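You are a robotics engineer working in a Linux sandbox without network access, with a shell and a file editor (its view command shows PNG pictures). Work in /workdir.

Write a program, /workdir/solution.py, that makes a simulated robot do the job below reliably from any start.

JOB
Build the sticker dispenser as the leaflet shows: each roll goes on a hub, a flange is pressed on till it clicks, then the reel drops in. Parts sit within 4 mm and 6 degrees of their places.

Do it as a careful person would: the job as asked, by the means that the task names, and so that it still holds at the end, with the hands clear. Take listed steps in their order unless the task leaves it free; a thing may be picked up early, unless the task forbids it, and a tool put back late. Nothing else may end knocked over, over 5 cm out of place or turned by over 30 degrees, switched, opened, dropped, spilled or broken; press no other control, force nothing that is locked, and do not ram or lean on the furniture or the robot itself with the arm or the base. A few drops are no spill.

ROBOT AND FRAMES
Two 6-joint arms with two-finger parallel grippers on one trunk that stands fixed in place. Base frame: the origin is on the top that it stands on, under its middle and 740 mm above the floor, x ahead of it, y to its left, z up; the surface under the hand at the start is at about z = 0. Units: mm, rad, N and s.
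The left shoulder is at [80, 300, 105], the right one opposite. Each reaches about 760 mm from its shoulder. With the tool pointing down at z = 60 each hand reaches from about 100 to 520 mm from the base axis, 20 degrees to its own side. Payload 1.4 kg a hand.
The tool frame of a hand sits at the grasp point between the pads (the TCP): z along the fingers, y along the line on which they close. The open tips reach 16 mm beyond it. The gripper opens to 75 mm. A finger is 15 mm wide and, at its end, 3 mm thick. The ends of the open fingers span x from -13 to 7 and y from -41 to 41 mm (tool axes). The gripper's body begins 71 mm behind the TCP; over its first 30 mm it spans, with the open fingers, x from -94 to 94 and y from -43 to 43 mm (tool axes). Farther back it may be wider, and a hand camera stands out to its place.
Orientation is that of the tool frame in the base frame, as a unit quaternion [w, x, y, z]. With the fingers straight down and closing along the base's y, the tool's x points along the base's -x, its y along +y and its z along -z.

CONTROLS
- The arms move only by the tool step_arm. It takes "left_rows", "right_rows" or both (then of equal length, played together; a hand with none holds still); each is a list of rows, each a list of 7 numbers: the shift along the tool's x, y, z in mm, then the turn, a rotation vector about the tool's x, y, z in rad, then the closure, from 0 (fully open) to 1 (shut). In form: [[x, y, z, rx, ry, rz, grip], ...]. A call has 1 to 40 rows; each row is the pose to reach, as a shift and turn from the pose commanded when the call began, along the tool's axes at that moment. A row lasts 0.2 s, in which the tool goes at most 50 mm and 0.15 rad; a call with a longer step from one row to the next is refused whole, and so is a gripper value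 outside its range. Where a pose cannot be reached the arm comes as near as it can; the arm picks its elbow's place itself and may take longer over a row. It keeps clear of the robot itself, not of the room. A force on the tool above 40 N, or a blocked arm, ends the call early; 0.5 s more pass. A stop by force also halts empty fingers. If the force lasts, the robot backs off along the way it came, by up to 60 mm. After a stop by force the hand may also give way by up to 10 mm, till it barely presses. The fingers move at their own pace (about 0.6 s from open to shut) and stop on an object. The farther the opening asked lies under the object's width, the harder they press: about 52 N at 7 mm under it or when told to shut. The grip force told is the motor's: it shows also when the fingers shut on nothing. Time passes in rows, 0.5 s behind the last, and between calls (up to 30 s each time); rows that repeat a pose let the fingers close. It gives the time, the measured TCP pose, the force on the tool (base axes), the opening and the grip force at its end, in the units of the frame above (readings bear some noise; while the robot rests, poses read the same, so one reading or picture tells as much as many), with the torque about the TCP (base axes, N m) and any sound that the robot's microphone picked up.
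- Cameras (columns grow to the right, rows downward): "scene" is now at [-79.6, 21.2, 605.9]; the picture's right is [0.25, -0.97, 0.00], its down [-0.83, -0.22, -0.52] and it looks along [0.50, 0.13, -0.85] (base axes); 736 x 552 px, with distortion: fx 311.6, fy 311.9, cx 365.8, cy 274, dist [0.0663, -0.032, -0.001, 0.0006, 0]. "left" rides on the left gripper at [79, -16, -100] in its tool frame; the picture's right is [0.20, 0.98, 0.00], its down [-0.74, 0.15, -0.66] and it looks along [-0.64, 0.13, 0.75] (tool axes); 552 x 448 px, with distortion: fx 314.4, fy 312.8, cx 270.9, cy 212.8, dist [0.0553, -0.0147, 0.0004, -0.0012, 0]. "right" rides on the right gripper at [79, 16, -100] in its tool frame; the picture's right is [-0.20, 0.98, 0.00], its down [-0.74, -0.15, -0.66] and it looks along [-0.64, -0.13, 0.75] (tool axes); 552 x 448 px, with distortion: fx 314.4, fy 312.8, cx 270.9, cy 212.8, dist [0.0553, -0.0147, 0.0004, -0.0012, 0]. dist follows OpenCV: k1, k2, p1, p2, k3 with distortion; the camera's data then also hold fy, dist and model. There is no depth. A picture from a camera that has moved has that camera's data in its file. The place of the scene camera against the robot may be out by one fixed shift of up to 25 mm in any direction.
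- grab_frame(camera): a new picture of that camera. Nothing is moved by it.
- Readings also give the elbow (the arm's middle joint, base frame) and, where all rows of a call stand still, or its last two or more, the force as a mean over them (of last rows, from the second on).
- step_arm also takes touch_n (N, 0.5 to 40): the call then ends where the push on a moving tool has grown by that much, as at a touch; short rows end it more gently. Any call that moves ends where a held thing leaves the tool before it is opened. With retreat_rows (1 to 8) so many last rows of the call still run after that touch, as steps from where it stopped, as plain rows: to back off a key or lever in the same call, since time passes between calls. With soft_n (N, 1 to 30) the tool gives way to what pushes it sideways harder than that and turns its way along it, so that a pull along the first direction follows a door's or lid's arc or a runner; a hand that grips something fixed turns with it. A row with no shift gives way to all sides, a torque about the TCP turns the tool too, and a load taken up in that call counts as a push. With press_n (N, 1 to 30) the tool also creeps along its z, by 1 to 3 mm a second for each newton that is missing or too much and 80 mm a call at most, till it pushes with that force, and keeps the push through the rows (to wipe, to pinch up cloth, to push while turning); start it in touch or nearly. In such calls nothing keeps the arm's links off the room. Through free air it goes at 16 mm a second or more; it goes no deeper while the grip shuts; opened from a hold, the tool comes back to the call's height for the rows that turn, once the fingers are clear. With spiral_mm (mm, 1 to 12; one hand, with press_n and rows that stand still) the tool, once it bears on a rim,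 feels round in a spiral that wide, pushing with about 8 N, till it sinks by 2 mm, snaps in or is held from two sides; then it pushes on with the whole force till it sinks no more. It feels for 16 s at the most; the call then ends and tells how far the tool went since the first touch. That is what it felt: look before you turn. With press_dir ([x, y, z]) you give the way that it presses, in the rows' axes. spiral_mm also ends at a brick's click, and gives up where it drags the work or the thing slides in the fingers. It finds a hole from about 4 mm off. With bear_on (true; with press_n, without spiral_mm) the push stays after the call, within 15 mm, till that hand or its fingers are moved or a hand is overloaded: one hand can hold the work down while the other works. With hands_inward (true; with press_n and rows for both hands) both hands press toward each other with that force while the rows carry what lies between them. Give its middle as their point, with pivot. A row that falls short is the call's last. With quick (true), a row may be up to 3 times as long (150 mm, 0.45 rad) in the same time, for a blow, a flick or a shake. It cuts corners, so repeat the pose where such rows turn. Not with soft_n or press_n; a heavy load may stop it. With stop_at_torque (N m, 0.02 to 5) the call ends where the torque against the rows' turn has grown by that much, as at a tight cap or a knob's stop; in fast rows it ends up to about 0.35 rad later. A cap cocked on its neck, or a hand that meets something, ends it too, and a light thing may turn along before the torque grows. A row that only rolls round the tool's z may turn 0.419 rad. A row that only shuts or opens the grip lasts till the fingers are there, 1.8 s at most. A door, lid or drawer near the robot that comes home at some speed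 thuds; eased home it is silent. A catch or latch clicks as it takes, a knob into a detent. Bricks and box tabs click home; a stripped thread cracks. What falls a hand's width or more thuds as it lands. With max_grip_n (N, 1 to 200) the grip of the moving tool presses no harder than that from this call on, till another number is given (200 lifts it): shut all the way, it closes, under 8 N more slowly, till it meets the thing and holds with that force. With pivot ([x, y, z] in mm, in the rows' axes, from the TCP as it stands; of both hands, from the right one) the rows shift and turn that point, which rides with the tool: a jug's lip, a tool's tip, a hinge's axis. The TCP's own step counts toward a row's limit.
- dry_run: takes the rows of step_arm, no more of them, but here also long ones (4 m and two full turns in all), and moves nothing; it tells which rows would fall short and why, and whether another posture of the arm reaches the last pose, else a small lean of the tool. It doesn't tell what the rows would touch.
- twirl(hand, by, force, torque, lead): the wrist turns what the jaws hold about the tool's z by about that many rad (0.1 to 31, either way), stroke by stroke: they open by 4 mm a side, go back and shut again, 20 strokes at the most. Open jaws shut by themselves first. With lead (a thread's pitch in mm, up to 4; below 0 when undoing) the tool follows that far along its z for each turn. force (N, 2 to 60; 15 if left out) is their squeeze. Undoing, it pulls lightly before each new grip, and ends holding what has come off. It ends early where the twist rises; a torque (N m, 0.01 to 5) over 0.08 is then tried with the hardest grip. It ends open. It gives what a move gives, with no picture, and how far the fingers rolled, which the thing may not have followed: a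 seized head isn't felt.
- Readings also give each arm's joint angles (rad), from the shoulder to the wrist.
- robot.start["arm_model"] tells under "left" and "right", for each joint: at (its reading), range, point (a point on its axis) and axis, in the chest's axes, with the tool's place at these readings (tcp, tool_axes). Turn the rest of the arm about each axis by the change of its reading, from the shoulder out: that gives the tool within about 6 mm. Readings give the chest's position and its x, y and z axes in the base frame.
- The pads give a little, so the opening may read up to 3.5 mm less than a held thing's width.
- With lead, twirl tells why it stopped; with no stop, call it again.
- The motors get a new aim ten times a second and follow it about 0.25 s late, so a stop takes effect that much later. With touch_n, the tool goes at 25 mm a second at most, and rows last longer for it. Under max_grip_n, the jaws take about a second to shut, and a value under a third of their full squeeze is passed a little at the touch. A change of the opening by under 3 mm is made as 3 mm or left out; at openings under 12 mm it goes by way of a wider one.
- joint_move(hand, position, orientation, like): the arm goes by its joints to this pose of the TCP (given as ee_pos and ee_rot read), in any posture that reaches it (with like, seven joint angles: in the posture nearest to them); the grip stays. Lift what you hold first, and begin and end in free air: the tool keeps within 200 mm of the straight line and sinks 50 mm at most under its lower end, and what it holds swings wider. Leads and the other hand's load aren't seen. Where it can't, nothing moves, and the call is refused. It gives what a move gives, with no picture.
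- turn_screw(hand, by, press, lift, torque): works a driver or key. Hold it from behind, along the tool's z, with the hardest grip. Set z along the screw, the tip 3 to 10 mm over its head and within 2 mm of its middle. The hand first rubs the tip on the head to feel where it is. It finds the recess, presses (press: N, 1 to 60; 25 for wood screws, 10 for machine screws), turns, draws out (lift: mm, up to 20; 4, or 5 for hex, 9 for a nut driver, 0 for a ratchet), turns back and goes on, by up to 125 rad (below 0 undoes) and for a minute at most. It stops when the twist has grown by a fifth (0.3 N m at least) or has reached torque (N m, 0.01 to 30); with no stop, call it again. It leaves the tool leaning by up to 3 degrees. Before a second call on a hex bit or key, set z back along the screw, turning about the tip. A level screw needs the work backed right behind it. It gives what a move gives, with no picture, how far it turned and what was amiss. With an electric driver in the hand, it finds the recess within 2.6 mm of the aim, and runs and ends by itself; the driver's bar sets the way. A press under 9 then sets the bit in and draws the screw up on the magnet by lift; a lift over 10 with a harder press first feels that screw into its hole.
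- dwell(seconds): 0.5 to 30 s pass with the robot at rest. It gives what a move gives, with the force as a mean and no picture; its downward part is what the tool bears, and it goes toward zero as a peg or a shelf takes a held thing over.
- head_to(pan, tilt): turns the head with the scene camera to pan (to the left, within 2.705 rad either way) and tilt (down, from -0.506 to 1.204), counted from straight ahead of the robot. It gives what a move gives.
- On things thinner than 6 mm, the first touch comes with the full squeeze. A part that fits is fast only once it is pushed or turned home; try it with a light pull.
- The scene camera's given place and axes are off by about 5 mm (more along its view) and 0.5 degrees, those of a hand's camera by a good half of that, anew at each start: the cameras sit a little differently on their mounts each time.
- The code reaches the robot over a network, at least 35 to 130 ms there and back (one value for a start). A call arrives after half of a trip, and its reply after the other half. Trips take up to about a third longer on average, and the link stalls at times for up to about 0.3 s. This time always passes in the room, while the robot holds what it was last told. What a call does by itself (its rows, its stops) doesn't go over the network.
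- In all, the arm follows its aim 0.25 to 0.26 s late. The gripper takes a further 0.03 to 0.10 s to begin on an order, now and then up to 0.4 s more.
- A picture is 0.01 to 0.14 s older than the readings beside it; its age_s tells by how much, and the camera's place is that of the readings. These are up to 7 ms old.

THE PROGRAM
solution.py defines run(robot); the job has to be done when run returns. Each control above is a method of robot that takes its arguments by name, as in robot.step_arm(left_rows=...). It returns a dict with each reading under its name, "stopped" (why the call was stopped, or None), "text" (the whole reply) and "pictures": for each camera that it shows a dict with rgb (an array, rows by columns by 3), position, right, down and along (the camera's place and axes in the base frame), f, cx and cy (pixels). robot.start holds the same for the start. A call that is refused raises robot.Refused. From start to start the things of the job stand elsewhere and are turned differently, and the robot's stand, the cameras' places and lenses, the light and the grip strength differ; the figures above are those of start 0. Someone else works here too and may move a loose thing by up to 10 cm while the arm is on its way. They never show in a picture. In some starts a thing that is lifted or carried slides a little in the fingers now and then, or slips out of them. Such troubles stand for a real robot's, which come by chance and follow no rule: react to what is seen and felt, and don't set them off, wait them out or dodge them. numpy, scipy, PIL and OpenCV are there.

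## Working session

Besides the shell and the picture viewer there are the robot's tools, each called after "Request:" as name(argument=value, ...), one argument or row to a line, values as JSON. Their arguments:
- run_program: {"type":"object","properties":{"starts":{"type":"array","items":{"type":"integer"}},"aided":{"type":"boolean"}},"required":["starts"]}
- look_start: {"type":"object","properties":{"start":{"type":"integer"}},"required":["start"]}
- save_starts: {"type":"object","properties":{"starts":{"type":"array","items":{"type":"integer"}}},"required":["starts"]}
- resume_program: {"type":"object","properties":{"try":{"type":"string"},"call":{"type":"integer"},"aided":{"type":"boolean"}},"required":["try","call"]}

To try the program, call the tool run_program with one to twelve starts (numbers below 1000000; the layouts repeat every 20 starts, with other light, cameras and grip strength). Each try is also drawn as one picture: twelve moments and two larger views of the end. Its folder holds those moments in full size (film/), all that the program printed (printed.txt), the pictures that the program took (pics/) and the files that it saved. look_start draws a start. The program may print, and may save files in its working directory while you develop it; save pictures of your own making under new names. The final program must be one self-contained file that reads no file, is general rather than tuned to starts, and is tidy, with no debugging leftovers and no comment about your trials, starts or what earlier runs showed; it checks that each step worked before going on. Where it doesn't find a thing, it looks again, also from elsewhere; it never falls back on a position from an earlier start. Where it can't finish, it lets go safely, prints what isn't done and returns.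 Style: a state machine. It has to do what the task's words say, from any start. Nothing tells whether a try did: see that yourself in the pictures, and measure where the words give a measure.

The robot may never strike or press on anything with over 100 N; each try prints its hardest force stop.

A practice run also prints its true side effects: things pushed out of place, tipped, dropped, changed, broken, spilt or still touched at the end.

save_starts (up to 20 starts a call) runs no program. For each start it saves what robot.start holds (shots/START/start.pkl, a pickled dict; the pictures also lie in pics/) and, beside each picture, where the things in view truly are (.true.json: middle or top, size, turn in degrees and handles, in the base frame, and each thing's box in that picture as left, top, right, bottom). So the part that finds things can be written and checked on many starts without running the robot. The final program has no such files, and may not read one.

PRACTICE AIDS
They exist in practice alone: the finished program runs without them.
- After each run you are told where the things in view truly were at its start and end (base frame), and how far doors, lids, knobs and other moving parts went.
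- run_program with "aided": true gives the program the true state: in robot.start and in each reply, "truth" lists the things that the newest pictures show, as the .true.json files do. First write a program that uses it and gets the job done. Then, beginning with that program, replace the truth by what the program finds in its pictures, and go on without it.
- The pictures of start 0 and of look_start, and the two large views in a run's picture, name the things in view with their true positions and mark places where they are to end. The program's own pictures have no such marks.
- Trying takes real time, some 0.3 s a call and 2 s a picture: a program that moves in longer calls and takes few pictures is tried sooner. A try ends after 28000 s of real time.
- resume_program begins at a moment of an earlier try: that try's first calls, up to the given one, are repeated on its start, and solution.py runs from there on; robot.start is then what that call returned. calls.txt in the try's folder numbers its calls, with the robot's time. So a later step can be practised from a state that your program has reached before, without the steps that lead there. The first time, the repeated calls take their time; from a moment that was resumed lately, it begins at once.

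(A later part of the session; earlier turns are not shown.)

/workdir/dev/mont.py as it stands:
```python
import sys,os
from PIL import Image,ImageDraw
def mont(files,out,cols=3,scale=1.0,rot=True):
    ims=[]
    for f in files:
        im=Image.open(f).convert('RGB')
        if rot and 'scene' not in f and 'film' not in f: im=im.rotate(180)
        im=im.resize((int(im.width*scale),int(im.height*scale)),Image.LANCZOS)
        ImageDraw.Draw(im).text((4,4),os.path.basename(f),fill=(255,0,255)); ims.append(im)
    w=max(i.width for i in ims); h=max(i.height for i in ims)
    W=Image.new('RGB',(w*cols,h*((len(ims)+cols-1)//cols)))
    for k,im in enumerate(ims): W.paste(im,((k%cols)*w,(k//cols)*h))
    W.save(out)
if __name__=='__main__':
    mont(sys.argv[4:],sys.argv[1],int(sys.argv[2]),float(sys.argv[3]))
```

View /workdir/pics/a.png

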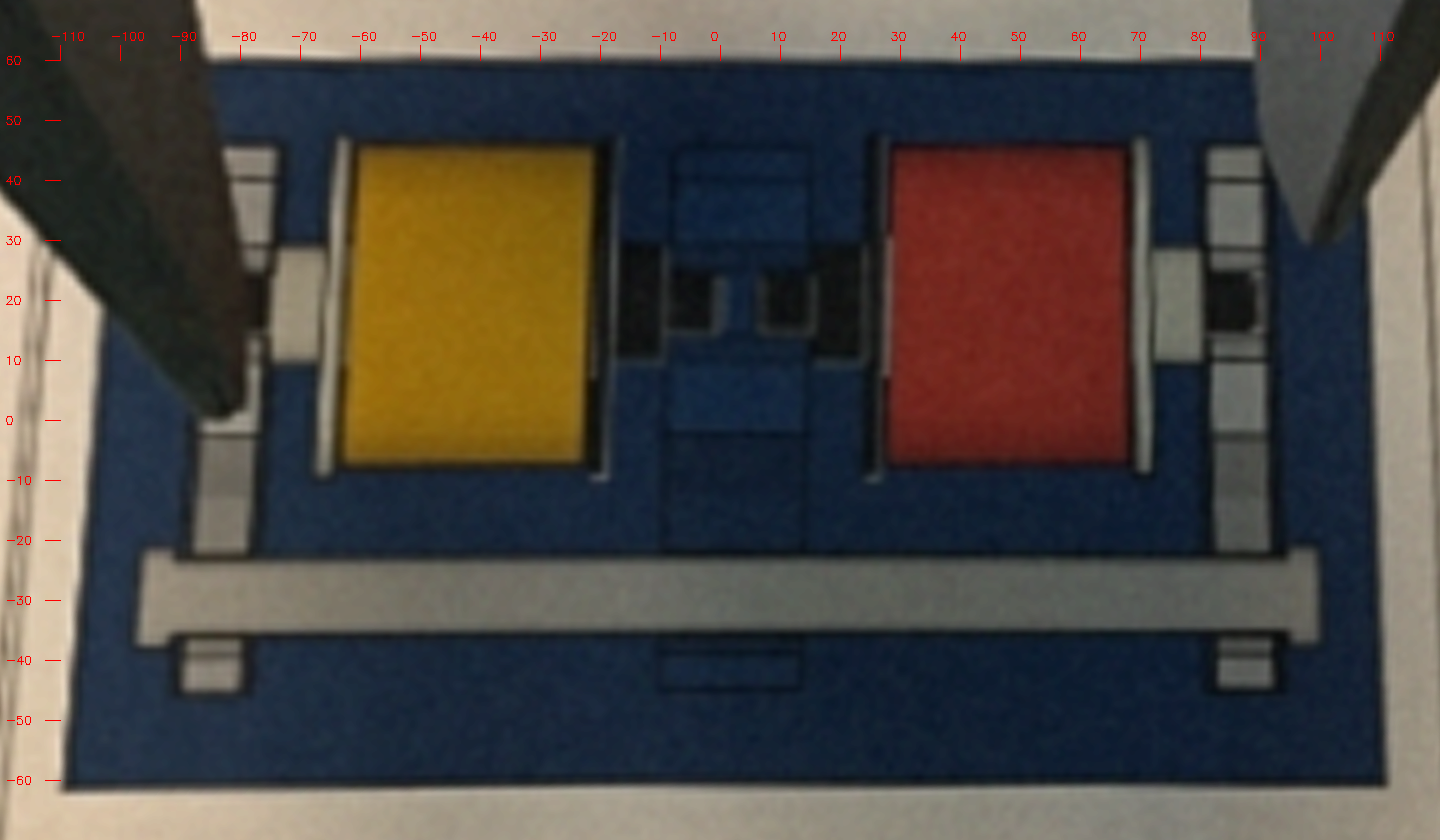

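View /workdir/pics/b.png

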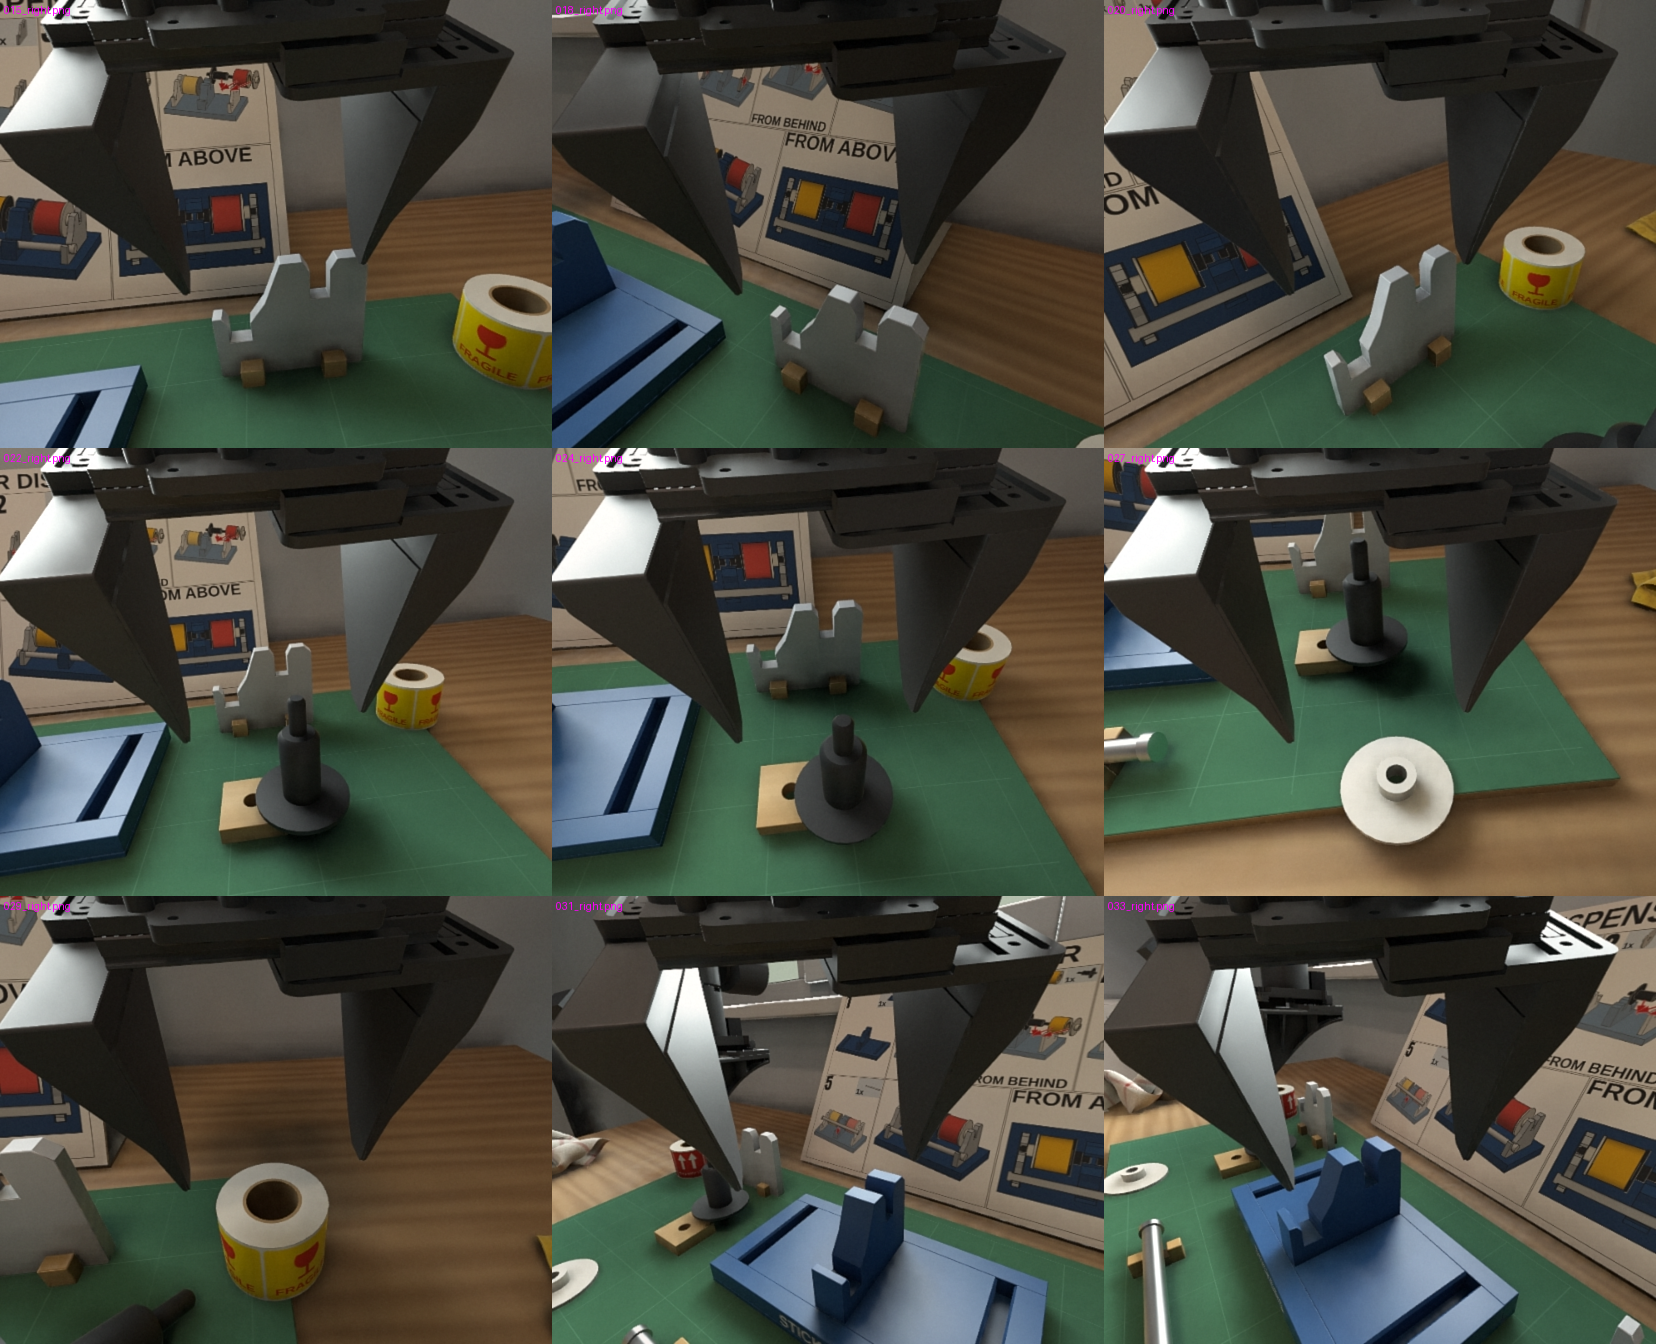

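```bash
cd /workdir
P=runs/004_start6/pics; python3 - <<'EOF'
import cv2,numpy as np
P='runs/004_start6/pics/'
def crop(f,x,y,w,h,s,g=1.5):
    im=cv2.imread(P+f)[::-1,::-1]; return cv2.convertScaleAbs(cv2.resize(im[y:y+h,x:x+w],None,fx=s,fy=s,interpolation=cv2.INTER_CUBIC),alpha=g)
a=np.hstack([crop('015_right.png',195,235,190,170,4),crop('033_right.png',150,220,190,170,4)])
b=np.hstack([crop('027_right.png',170,80,190,170,4,2.2),crop('027_right.png',200,260,190,170,4,1.0)])
cv2.imwrite('pics/a.png',np.vstack([a,b]))
EOF
```

```text
(no output)
```

View /workdir/pics/a.png

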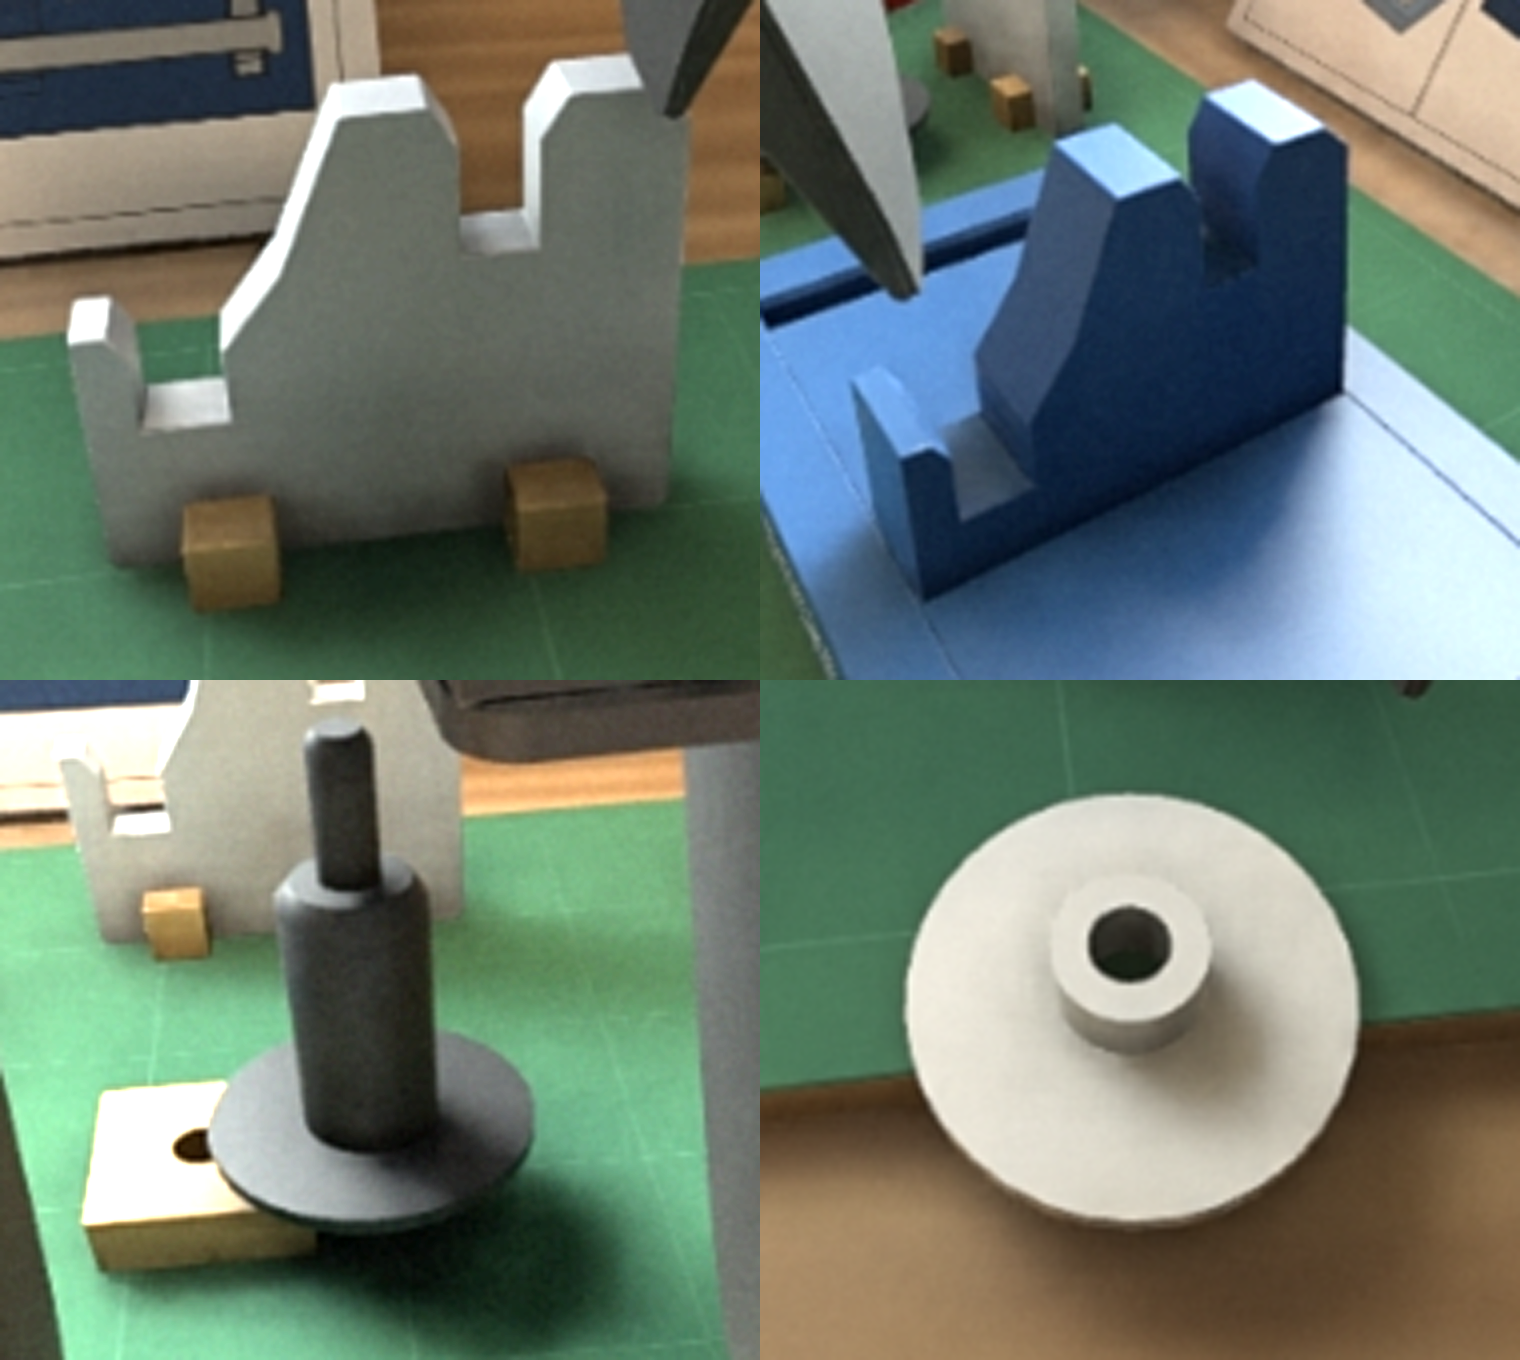

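```bash
mkdir -p /workdir/src && cd /workdir && python3 - <<'EOF'
import cv2,numpy as np,json
from scipy.optimize import least_squares
j=json.load(open('runs/004_start6/pics/015_right.json'))
K=np.array([[j['f'],0,j['cx']],[0,j['fy'],j['cy']],[0,0,1]]);D=np.array(j['dist'])
def orig(p): 
    p=np.array(p,float); return np.array([551,447])-((p+0.5)/4-0.5+[195,235])
pts=[(108,565),(69,349),(108,344),(130,375),(143,432),(232,422),(222,351),(280,272),(338,116),(423,109),(457,148),(462,257),(541,250),(541,138),(573,95),(642,88),(688,125),(668,500),(184,543),(279,537),(279,602),(192,610),(519,508),(608,502),(604,564),(518,571)]
u=cv2.undistortPoints(np.array([orig(p) for p in pts]).reshape(-1,1,2),K,D).reshape(-1,2)
R0=np.array([j['right'],j['down'],j['along']]).T
from scipy.spatial.transform import Rotation as Rot
def back(x,plane=435):
    R=Rot.from_rotvec(x[:3]).as_matrix()@R0; c=np.array(j['position'])+x[3:]
    d=np.c_[u,np.ones(len(u))]@R.T; t=(plane-c[0])/d[:,0]; X=c+d*t[:,None]
    return np.c_[-(X[:,1]+170),X[:,2]-9]
def f(x):
    b=back(x); return np.r_[b[0]-[-45,0],b[17]-[45,0],b[1,0]+45,b[16,0]-45,b[[8,9,14,15],1]-79,x[:3]*3,x[3:]*0.02]
r=least_squares(f,np.zeros(6)); print(np.degrees(r.x[:3]),r.x[3:]); print(back(r.x)[:18].round(1).tolist())
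for p in (426,424,422): print(p,back(r.x,p)[18:].round(1).tolist())
EOF
```

```text
[-0.59410053 -3.39735732  5.8674187 ] [-8.0475341  -6.70764292 -1.11017527]
[[-45.4, 0.0], [-44.8, 44.4], [-39.1, 44.5], [-36.8, 38.3], [-36.4, 27.0], [-23.0, 26.9], [-23.0, 40.9], [-13.4, 54.1], [-3.4, 79.2], [8.1, 78.9], [12.6, 72.1], [12.8, 53.4], [24.4, 53.2], [24.3, 72.4], [28.6, 78.8], [38.1, 78.9], [44.8, 72.2], [45.4, 0.1]]
426 [[-31.5, 13.1], [-17.4, 12.0], [-18.6, -1.9], [-32.0, -1.3], [19.0, 12.3], [32.6, 11.5], [32.3, -1.8], [18.8, -1.2]]
424 [[-31.2, 15.4], [-17.3, 14.3], [-18.5, 0.7], [-31.6, 1.2], [18.6, 14.6], [32.0, 13.9], [31.7, 0.7], [18.3, 1.3]]
422 [[-30.9, 17.7], [-17.2, 16.6], [-18.4, 3.2], [-31.3, 3.7], [18.1, 16.9], [31.4, 16.2], [31.1, 3.2], [17.9, 3.8]]
```

```bash
cd /workdir && cat > src/10_geometry.py <<'EOF'
# ---------------------------------------------------------------- poses

EX, EY, EZ = np.eye(3)
DEG = np.pi / 180


def turn(vector):
    return cv2.Rodrigues(np.asarray(vector, float))[0]


def turn_vector(R):
    return Rotation.from_matrix(R).as_rotvec()


def unit(v):
    v = np.asarray(v, float)
    return v / np.maximum(np.linalg.norm(v, axis=-1, keepdims=True), 1e-12)


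def pose(p=(0, 0, 0), R=np.eye(3)):
    T = np.eye(4)
    T[:3, :3], T[:3, 3] = R, p
    return T


def yawed(p, yaw):
    return pose(p, turn(EZ * yaw))


def yaw_of(T):
    return np.arctan2(T[1, 0], T[0, 0])


def inverse(T):
    return pose(-T[:3, :3].T @ T[:3, 3], T[:3, :3].T)


def carry(T, points):
    return np.asarray(points, float) @ T[:3, :3].T + T[:3, 3]


def shifted(T, shift):
    return pose(T[:3, 3] + shift, T[:3, :3])


def nudged(T, twist, pivot):
    """T after a shift and a turn (six numbers, outer axes) about a pivot."""
    R = turn(twist[3:])
    return pose(R @ (T[:3, 3] - pivot) + pivot + twist[:3], R @ T[:3, :3])


def twist_to(A, B, pivot):
    """The twist for which nudged(A, twist, pivot) is B."""
    D = B @ inverse(A)
    return np.r_[carry(D, pivot) - pivot, turn_vector(D[:3, :3])]


def swing(a, b):
    """The shortest rotation from direction a to direction b."""
    axis = np.cross(a, b)
    if np.linalg.norm(axis) < 1e-9:
        axis = np.cross(a, EX if abs(a[0]) < 0.9 else EY)
    return turn(unit(axis) * angle(a, b))


def angle(a, b):
    return np.arccos(np.clip(unit(a) @ unit(b), -1, 1))


def spread(mm, degrees, axes=np.eye(3)):
    """Covariance of a twist from its standard deviations along and about the given axes."""
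    sd = np.r_[np.broadcast_to(mm, 3), np.broadcast_to(degrees, 3) * DEG]
    A = np.kron(np.eye(2), axes)
    return A @ np.diag(sd ** 2) @ A.T


# ---------------------------------------------------------------- solids

GREEN, WOOD, BLUE, BLACK, WHITE, YELLOW, RED, ANY = range(8)


class Shape:
    """A union of convex hulls and of drums about z, with the sharp edges that a camera sees."""

    def __init__(self):
        self.hulls, self.drums, self.lines, self.rings = [], [], [], []

    def hull(self, corners, colour, outline=False):
        corners = np.asarray(corners, float)
        hull = ConvexHull(corners)
        planes = np.unique(hull.equations.round(5), axis=0)
        self.hulls.append((planes, colour, corners))
        if outline:
            on = np.abs(corners @ planes[:, :3].T + planes[:, 3]) < 0.01
            for i, j in combinations(range(len(corners)), 2):
                normals = planes[on[i] & on[j], :3]
                if len(normals) > 1 and (normals @ normals.T).min() < 0.95:
                    self.lines.append((corners[i], corners[j]))
        return self

    def box(self, xs, ys, zs, colour, outline=True):
        return self.hull(list(product(xs, ys, zs)), colour, outline)

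    def plate(self, profile, half, colour):
        """A wall across x whose top follows a profile of (y, z); it stands on the profile's ends."""
        floor = profile[0][1]
        for (y0, z0), (y1, z1) in zip(profile, profile[1:]):
            if y1 - y0 > 0.01:
                side = [(y0, floor), (y0, z0), (y1, z1), (y1, floor)]
                self.hull([(x, y, z) for x in (-half, half) for y, z in side], colour)
        for a, b in zip(profile, profile[1:] + profile[:1]):
            self.lines += [((x, *a), (x, *b)) for x in (-half, half)] + [((-half, *a), (half, *a))]
        return self

    def drum(self, radius, z0, z1, colour, ends=None, rims=True):
        self.drums.append((radius, z0, z1, colour, colour if ends is None else ends))
        if rims:
            self.ring(radius, z0).ring(radius, z1)
        return self

    def ring(self, radius, z, x=0.0, y=0.0):
        self.rings.append((x, y, z, radius))
        return self

    def done(self, step=2.0):
        points, tangents = [], []
        for a, b in np.array(self.lines, float):
            length = np.linalg.norm(b - a)
            count = max(1, int((length - 1.5) / step))
            points.append(a + np.outer((np.arange(count) + 1) / (count + 1), b - a))
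            tangents.append(np.tile((b - a) / length, (count, 1)))
        for x, y, z, r in self.rings:
            a = np.linspace(0, 2 * np.pi, max(16, int(2 * np.pi * r / step)), endpoint=False)
            points.append(np.c_[x + r * np.cos(a), y + r * np.sin(a), z + 0 * a])
            tangents.append(np.c_[-np.sin(a), np.cos(a), 0 * a])
        self.points, self.tangents = np.vstack(points or [[EX]]), np.vstack(tangents or [[EY]])
        self.step = step
        faces = max([len(h[0]) for h in self.hulls], default=0)
        self.planes = np.array([np.pad(h[0], ((0, faces - len(h[0])), (0, 0)), 'edge') for h in self.hulls])
        self.colours = np.array([h[1] for h in self.hulls], int)
        corners = [h[2] for h in self.hulls] + [[(-d[0], -d[0], d[1]), (d[0], d[0], d[2])] for d in self.drums]
        self.lo, self.hi = np.vstack(corners).min(0), np.vstack(corners).max(0)
        self.middle, self.radius = (self.lo + self.hi) / 2, np.linalg.norm(self.hi - self.lo) / 2
        return self

    def edges(self, eye):
        """Points and tangents on the sharp edges and on the drums' outlines as seen from eye."""
        points, tangents = [self.points], [self.tangents]
        away, bearing = np.hypot(*eye[:2]), np.arctan2(eye[1], eye[0])
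        for r, z0, z1, *_ in self.drums:
            if away > r + 1 and z1 - z0 > 4:
                z = np.arange(z0 + 1.5, z1 - 1.4, self.step * 0.75)
                for a in bearing + np.array([-1, 1]) * np.arccos(r / away):
                    points.append(np.c_[r * np.cos(a) + 0 * z, r * np.sin(a) + 0 * z, z])
                    tangents.append(np.tile(EZ, (len(z), 1)))
        return np.vstack(points), np.vstack(tangents)

    def cast(self, eye, rays, shrink=0.0):
        """How far each unit ray from eye goes till it meets the shape, and the colour met."""
        far, colour = np.full(len(rays), np.inf), np.full(len(rays), ANY)
        to = self.middle - eye
        near = np.flatnonzero(to @ to - (rays @ to) ** 2 < self.radius ** 2)
        rays = rays[near]

        def take(t, shade):
            better = t < far[near]
            far[near[better]], colour[near[better]] = t[better], shade[better]

        if len(near) and self.hulls:
            slope = np.tensordot(rays, self.planes[..., :3], (1, 2)) + 1e-12
            t = -(self.planes[..., :3] @ eye + self.planes[..., 3] + shrink) / slope
            enter, leave = np.where(slope < 0, t, -np.inf).max(2), np.where(slope > 0, t, np.inf).min(2)
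            enter[(enter > leave) | (enter < 0)] = np.inf
            take(enter.min(1), self.colours[enter.argmin(1)])
        a, b = (rays[:, :2] ** 2).sum(1) + 1e-12, rays[:, :2] @ eye[:2]
        for r, z0, z1, side, ends in self.drums if len(near) else ():
            square = b * b - a * (eye[:2] @ eye[:2] - (r - shrink) ** 2)
            root = np.sqrt(np.maximum(square, 0))
            caps = np.sort((np.array([[z0 + shrink], [z1 - shrink]]) - eye[2]) / (rays[:, 2] + 1e-12), axis=0)
            enter, leave = np.maximum((-b - root) / a, caps[0]), np.minimum((-b + root) / a, caps[1])
            hit = (square > 0) & (enter < leave) & (enter > 0)
            take(np.where(hit, enter, np.inf), np.where(enter == caps[0], ends, side))
        return far, colour

    def distance(self, points):
        """A lower bound of each point's distance from the shape, negative inside."""
        d = np.full(len(points), np.inf)
        if self.hulls:
            d = (np.tensordot(points, self.planes[..., :3], (1, 2)) + self.planes[..., 3]).max(2).min(1)
        out = np.hypot(points[:, 0], points[:, 1])
        for r, z0, z1, *_ in self.drums:
            a, b = out - r, np.maximum(z0 - points[:, 2], points[:, 2] - z1)
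            d = np.minimum(d, np.where((a > 0) & (b > 0), np.hypot(a, b), np.maximum(a, b)))
        return d


class Body:
    """A shape at a pose in the room, or in the tool frame of the hand that holds it."""

    def __init__(self, name, shape, T, cov=None):
        self.name, self.shape, self.T, self.cov = name, shape, T, cov
        self.hand = None

    @property
    def centre(self):
        return carry(self.T, self.shape.middle)

    @property
    def axis(self):
        return self.T[:3, 2]
EOF
cat > src/00_head.py <<'EOF'
"""Builds the sticker dispenser."""
from itertools import combinations, product

import cv2
import numpy as np
from scipy.spatial import ConvexHull
from scipy.spatial.transform import Rotation

EOF
cat > dev/shapes_param.py <<'EOF'
# parametrised shapes for measuring
P0=dict(a1=-39,az=44,a2=-36.5,az2=38,bz=27,b2=-23,bz2=41,c=-13,cz=54,d=-3,e=8,n1=12.5,nz2=72,nz=53,n2=24.5,f=29,g=38,gz=72,
 half=5,phalf=12,plate=20,slot=85,sw=6,sl=46,lift=6,
 blkx=20,blky=20,blkz=12,hole=5.7,stw=7,sth=14,st0=5.6,st1=15.6,stv=25,
 bsy=70,bsw=6,bs0=7,bs1=19,bsh=14,bsf=8,
 pin=5,hz1=10,col=10,hz2=19,hz3=22,bar=12,hz4=61,hz5=64,bart=9.5,
 core=13,core2=15,fz=3,boss=10,fh=5.4,rod=6,cap=95)
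def shapes(p):
    g=type('P',(),p)
    prof=[(-45,0),(-45,g.az),(g.a1,g.az),(g.a2,g.az2),(g.a2,g.bz),(g.b2,g.bz),(g.b2,g.bz2),(g.c,g.cz),(g.d,79),(g.e,79),(g.n1,g.nz2),(g.n1,g.nz),(g.n2,g.nz),(g.n2,g.nz2),(g.f,79),(g.g,79),(45,g.gz),(45,0)]
    S={}
    S['cheek']=Shape().plate(prof,g.half,WHITE).done()
    b=Shape().plate([(y,(z+g.lift) if z>0 else g.plate) for y,z in prof],g.phalf,BLUE)
    b.lines+=Shape().box((-110,110),(-60,60),(0,g.plate),BLUE).lines
    for s in (-1,1):
        b.lines+=Shape().box((s*g.slot-g.sw,s*g.slot+g.sw),(-g.sl,g.sl),(g.lift,g.plate),BLUE).lines
        b.box((s*(g.slot+g.sw),s*110),(-60,60),(0,g.plate),BLUE,False).box((-110,110),(s*g.sl,s*60),(0,g.plate),BLUE,False)
    b.box((g.sw-g.slot,g.slot-g.sw),(-60,60),(0,g.plate),BLUE,False).box((-110,110),(-60,60),(0,g.lift),BLUE,False)
    S['base']=b.done()
    S['hub']=Shape().drum(g.pin,0,g.hz1,BLACK).drum(g.col,g.hz1,g.hz2,BLACK).drum(29,g.hz2,g.hz3,BLACK).drum(g.bar,g.hz3,g.hz4,BLACK).drum(g.bart,g.hz4,g.hz5,BLACK,rims=False).ring(g.bart,g.hz5).drum(g.pin,g.hz5,87,BLACK,rims=False).ring(g.pin-0.7,88).done()
    for n,c in (('yellow',YELLOW),('red',RED)):
        S[n]=Shape().drum(27,0,42,c,WHITE).ring(g.core2,42).ring(g.core,42).done()
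    S['flange']=Shape().drum(29,0,g.fz,WHITE).drum(g.boss,g.fz,12,WHITE).ring(g.fh,12).done()
    S['bar']=Shape().drum(g.rod,-g.cap,g.cap,ANY,rims=False).drum(8,-100,-g.cap,ANY).drum(8,g.cap,100,ANY).done()
    bd=Shape().box((-140,140),(-340,340),(-9,0),GREEN)
    for s in (-1,1):
        bd.box((-20-g.blkx,-20+g.blkx),(s*185-g.blky,s*185+g.blky),(0,g.blkz),WOOD).ring(g.hole,g.blkz,-20,s*185)
        for a,c in product((-1,1),(-1,1)):
            bd.box((85+a*g.st0,85+a*g.st1),(s*200+c*g.stv-g.stw,s*200+c*g.stv+g.stw),(0,g.sth),WOOD)
        for a in (-1,1):
            bd.box((-101+a*g.bs0,-101+a*g.bs1),(s*g.bsy-g.bsw,s*g.bsy+g.bsw),(0,g.bsh),WOOD)
    S['board']=bd.done()
    return S
EOF
cat > src/30_vision.py <<'EOF'
# ---------------------------------------------------------------- pictures

class View:
    """One picture with its camera. T is the camera's pose in the room, as far as it is known."""

    def __init__(self, picture, hand=None):
        self.rgb = np.asarray(picture['rgb'])
        self.image = cv2.GaussianBlur(self.rgb.astype(np.float32), (0, 0), 0.7)
        self.size = np.array(self.rgb.shape[1::-1])
        self.focal = np.array([picture['f'], picture.get('fy', picture['f'])], float)
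        self.centre = np.array([picture['cx'], picture['cy']], float)
        self.lens = np.array(picture.get('dist', np.zeros(5)), float)
        axes = Rotation.from_matrix(np.c_[picture['right'], picture['down'], picture['along']]).as_matrix()
        self.T = pose(picture['position'], axes)
        self.cov = None
        self.hand, self.mount = hand, np.eye(4)
        self.hidden = np.zeros(self.rgb.shape[:2], np.uint8)

    def pixels(self, points):
        """Pixels of points in the camera's frame."""
        x = points[..., :2] / np.maximum(points[..., 2:], 1.0)
        r2 = np.minimum((x * x).sum(-1, keepdims=True), 2.2)
        k1, k2, p1, p2, k3 = self.lens
        x = (x * (1 + r2 * (k1 + r2 * (k2 + r2 * k3))) + r2 * [p2, p1]
             + 2 * x * (x @ [p2, p1])[..., None])
        return x * self.focal + self.centre

    def project(self, points):
        return self.pixels(carry(inverse(self.T), points))

    def rays(self, pixels):
        """Unit rays through pixels, in the camera's frame."""
        pixels = np.asarray(pixels, float)
        d = np.ones(pixels.shape[:-1] + (3,))
        d[..., :2] = (pixels - self.centre) / self.focal
        for _ in range(5):
            d[..., :2] += (pixels - self.pixels(d)) / self.focal
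        return unit(d)

    def on_level(self, pixels, z):
        """Where the rays through pixels meet the height z."""
        d = self.rays(pixels) @ self.T[:3, :3].T
        return self.T[:3, 3] + d * ((z - self.T[2, 3]) / np.minimum(d[..., 2:], -1e-3))

    def relative(self, body):
        """A body's pose in the camera's frame."""
        return inverse(self.mount if body.hand else self.T) @ body.T

    def inside(self, pixels, border=3):
        return ((pixels > border) & (pixels < self.size - 1 - border)).all(-1)

    def sample(self, image, pixels):
        shape = pixels.shape[:-1]
        flat = pixels.reshape(shape[0], -1, 2).astype(np.float32)
        values = cv2.remap(image, flat, None, cv2.INTER_LINEAR, borderMode=cv2.BORDER_REPLICATE)
        return values.reshape(shape + image.shape[2:])

    def cast(self, rays, bodies, shrink=0.0):
        """Distance, colour and number of the first body on each ray."""
        far, colour, which = np.full(len(rays), np.inf), np.full(len(rays), ANY), np.full(len(rays), -1)
        for k, body in enumerate(bodies):
            T = inverse(self.relative(body))
            t, shade = body.shape.cast(T[:3, 3], rays @ T[:3, :3].T, shrink)
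            better = t < far
            far[better], colour[better], which[better] = t[better], shade[better], k
        return far, colour, which


class Outline:
    """Points on the edges of some bodies that a view should show, about a given number of pixels apart."""

    def __init__(self, view, bodies, others=(), spacing=4.0):
        self.view, self.bodies = view, list(bodies)
        parts = []
        for k, body in enumerate(self.bodies):
            T = view.relative(body)
            points, tangents = body.shape.edges(inverse(T)[:3, 3])
            X = carry(T, points)
            at = view.pixels(X)
            pace = np.linalg.norm(view.pixels(X + tangents @ T[:3, :3].T * body.shape.step) - at, axis=1)
            keep = np.diff(np.floor(np.cumsum(np.minimum(pace / spacing, 1)) + 1e-6), prepend=0) > 0
            keep &= (X[:, 2] > 30) & view.inside(at) & (pace * X[:, 2] > 0.2 * body.shape.step * view.focal[0])
            if not body.hand:
                keep[keep] = view.hidden[tuple(at[keep, ::-1].round().astype(int).T)] == 0
            parts.append(np.c_[points, tangents, X, np.full(len(X), k)][keep])
        parts = np.vstack(parts)
        self.solids = self.bodies + list(others)
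        X = parts[:, 6:9]
        parts = parts[view.cast(unit(X), self.solids, 0.25)[0] > np.linalg.norm(X, axis=1) - 1.0]
        self.points, self.tangents, self.owner = parts[:, :3], parts[:, 3:6], parts[:, 9].astype(int)
        self.place()

    def __len__(self):
        return len(self.points)

    def place(self):
        """Projects the points anew, after the bodies or the camera have been moved."""
        T = np.array([self.view.relative(body) for body in self.bodies])[self.owner]
        self.X = np.einsum('nij,nj->ni', T[:, :3, :3], self.points) + T[:, :3, 3]
        self.at = self.view.pixels(self.X)
        self.along = unit(self.view.pixels(self.X + 0.2 * np.einsum('nij,nj->ni', T[:, :3, :3], self.tangents)) - self.at)
        self.across = self.along[:, ::-1] * [-1, 1]

    def motion(self, body=None):
        """Pixel shifts (points by 2 by 6) for a twist of a body about its centre, or of the camera about itself."""
        view, X = self.view, self.X
        slope = np.stack([view.pixels(X + 0.1 * e) - self.at for e in np.eye(3)], 2) * 10
        if body is None:
            frame, lever = view.T, X
            slope = -slope * np.array([b.hand is None for b in self.bodies])[self.owner, None, None]
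        else:
            frame, lever = view.mount if body.hand else view.T, X - carry(view.relative(body), body.shape.middle)
            slope = slope * (self.owner == self.bodies.index(body))[:, None, None]
        return np.concatenate([slope @ frame[:3, :3].T, np.cross(lever[:, None], slope) @ frame[:3, :3].T], 2)

    def search(self, reach):
        """Looks across each point for edges: their offsets in pixels and strengths from 0 to 1."""
        steps = np.arange(-reach - 2, reach + 2.1)
        line = self.at[:, None] + steps[:, None] * self.across[:, None]
        rows = np.stack([self.view.sample(self.view.image, line + s * self.along[:, None]) for s in (-1.5, 0, 1.5)])
        profile = rows.mean(0)
        slope = profile[:, 2:] - profile[:, :-2]
        slope -= 0.45 * slope.mean(2, keepdims=True)
        size = np.linalg.norm(slope, axis=2)
        a, b, c = size[:, :-2], size[:, 1:-1], size[:, 2:]
        offset = steps[2:-2] + np.clip(0.5 * (c - a) / np.maximum(2 * b - a - c, 1e-6), -0.5, 0.5)
        floor = 2.5 + 0.045 * profile[:, 2:-2].mean(2) + 0.6 * np.linalg.norm(rows[2] - rows[0], axis=2)[:, 2:-2]
        strength = np.where((b >= a) & (b > c), b ** 2 / (b ** 2 + floor ** 2), 0)
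        return offset, strength

    def support(self):
        """For each point how well an edge in the picture bears it out, from 0 to 1."""
        if not len(self):
            return np.zeros(0)
        offset, strength = self.search(2)
        return (strength * np.exp(-0.5 * (offset / 0.9) ** 2)).max(1)


def refine(view, bodies, others=(), reach=(6, 3), noise=1.5):
    """Fits the camera and the bodies to the picture's edges, each as far as its covariance lets it go.

    Returns the last outline and the covariance that is left for each thing that was free.
    """
    free = [b for b in bodies if b.cov is not None] + [view] * (view.cov is not None)
    home = [getattr(thing, 'home', thing.T) for thing in free]
    prior = np.zeros((6 * len(free),) * 2)
    for k, thing in enumerate(free):
        prior[6 * k:6 * k + 6, 6 * k:6 * k + 6] = np.linalg.inv(thing.cov)
    normal = prior
    for far in reach:
        outline = Outline(view, bodies, others)
        if not len(outline):
            break
        for _ in range(2):
            pivots = [thing.T[:3, 3] if thing is view else thing.centre for thing in free]
            J = np.hstack([np.einsum('ni,nij->nj', outline.across, outline.motion(None if thing is view else thing))
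                           for thing in free])
            pull = prior @ np.concatenate([twist_to(t.T, h, c) for t, h, c in zip(free, home, pivots)])
            offset, strength = outline.search(far)
            step = np.zeros(len(prior))
            for width in np.geomspace(far * 0.6, max(0.7, far * 0.2), 5):
                miss = offset - (J @ step)[:, None]
                vote = strength ** 2 * np.exp(-0.5 * (miss / width) ** 2)
                best = np.arange(len(J)), vote.argmax(1)
                weight = vote[best] / (vote.sum(1) + 0.15) / (noise * max(1, width)) ** 2
                normal = prior + (J.T * weight) @ J
                step = np.linalg.solve(normal, pull + J.T @ (weight * offset[best]))
            for k, thing in enumerate(free):
                thing.T = nudged(thing.T, step[6 * k:6 * k + 6], pivots[k])
            outline.place()
    left = np.linalg.inv(normal)
    return outline, {thing: left[6 * k:6 * k + 6, 6 * k:6 * k + 6] for k, thing in enumerate(free)}
EOF
cat > dev/dl.py <<'EOF'
import glob,json,pickle,sys,os,time
for f in sorted(glob.glob('/workdir/src/[0-9]*.py')): exec(compile(open(f).read(),f,'exec'))
def loadpic(f):
    j=json.load(open(f[:-4]+'.json')); j['rgb']=cv2.imread(f)[...,::-1].copy(); return j
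def draw(view,outline=None,s=2,gain=1.3,rot=None,extra=None):
    im=cv2.convertScaleAbs(cv2.resize(view.rgb[...,::-1],None,fx=s,fy=s,interpolation=cv2.INTER_CUBIC),alpha=gain)
    for o in ([outline] if not isinstance(outline,list) else outline):
        if o is None or not len(o): continue
        for p,g in zip(o.at,o.support()):
            cv2.circle(im,tuple(((p+0.5)*s*16-8).astype(int)),18,(0,255,0) if g>0.45 else (255,0,255),-1,cv2.LINE_AA,4)
    if view.size[0]<600 and rot is not False: im=im[::-1,::-1].copy()
    if extra: cv2.putText(im,extra,(5,18),0,0.55,(0,255,255),2)
    return im
def grid(ims,cols,out):
    h=max(i.shape[0] for i in ims); w=max(i.shape[1] for i in ims)
    W=np.zeros((h*((len(ims)+cols-1)//cols),w*cols,3),np.uint8)
    for k,im in enumerate(ims): W[(k//cols)*h:(k//cols)*h+im.shape[0],(k%cols)*w:(k%cols)*w+im.shape[1]]=im
    cv2.imwrite(out,W)
np.set_printoptions(precision=2,suppress=True,linewidth=200)
EOF
cat > dev/t1.py <<'EOF'
exec(open('/workdir/dev/dl.py').read()); exec(open('/workdir/dev/shapes_param.py').read())
S=shapes(P0)
def scene6(S):
    B=[Body('board',S['board'],pose((355,30,9))),Body('base',S['base'],yawed((375,30,9),-90*DEG)),
     Body('cheek',S['cheek'],yawed((440,230,9),np.pi)),Body('cheek',S['cheek'],yawed((440,-170,9),np.pi)),
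     Body('bar',S['bar'],pose((254,30,23),turn(EX*np.pi/2))),Body('hub',S['hub'],pose((373,206,9))),Body('hub',S['hub'],pose((327,-187,9))),
     Body('y',S['yellow'],pose((431,-304,9))),Body('r',S['red'],pose((428,346,9))),Body('f',S['flange'],pose((241,251,9))),Body('f',S['flange'],pose((223,-195,9)))]
    return B
ims=[]
for f in ['000_scene','015_right','033_right','051_left']:
    v=View(loadpic(f'runs/004_start6/pics/{f}.png')); B=scene6(S)
    v.cov=spread(10,4); T0=v.T; v.home=T0; t=time.time()
    o,c=refine(v,B,reach=(30,20,12,6,3,3))
    print(f,twist_to(T0,v.T,T0[:3,3])*[1,1,1,57.3,57.3,57.3],o.support().mean(),len(o),time.time()-t)
    ims.append(draw(v,o,1.5 if 'scene' not in f else 1.15))
grid(ims,2,'pics/a.png')
EOF
python3 dev/t1.py
```

```text
000_scene [-5.14 -2.8  -0.21  0.29  0.31  0.35] 0.6600721444717174 1057 0.1675412654876709
015_right [-9.68 -5.4  -3.87 -0.75 -4.43  5.4 ] 0.5859311942048945 631 0.11615157127380371
033_right [ 2.56  4.45 -2.8   1.02 -5.36  5.39] 0.5040362277367554 1191 0.20433902740478516
051_left [-0.64 10.48 -0.56  2.37  1.68  0.21] 0.4902881778440279 1320 0.19748973846435547
```

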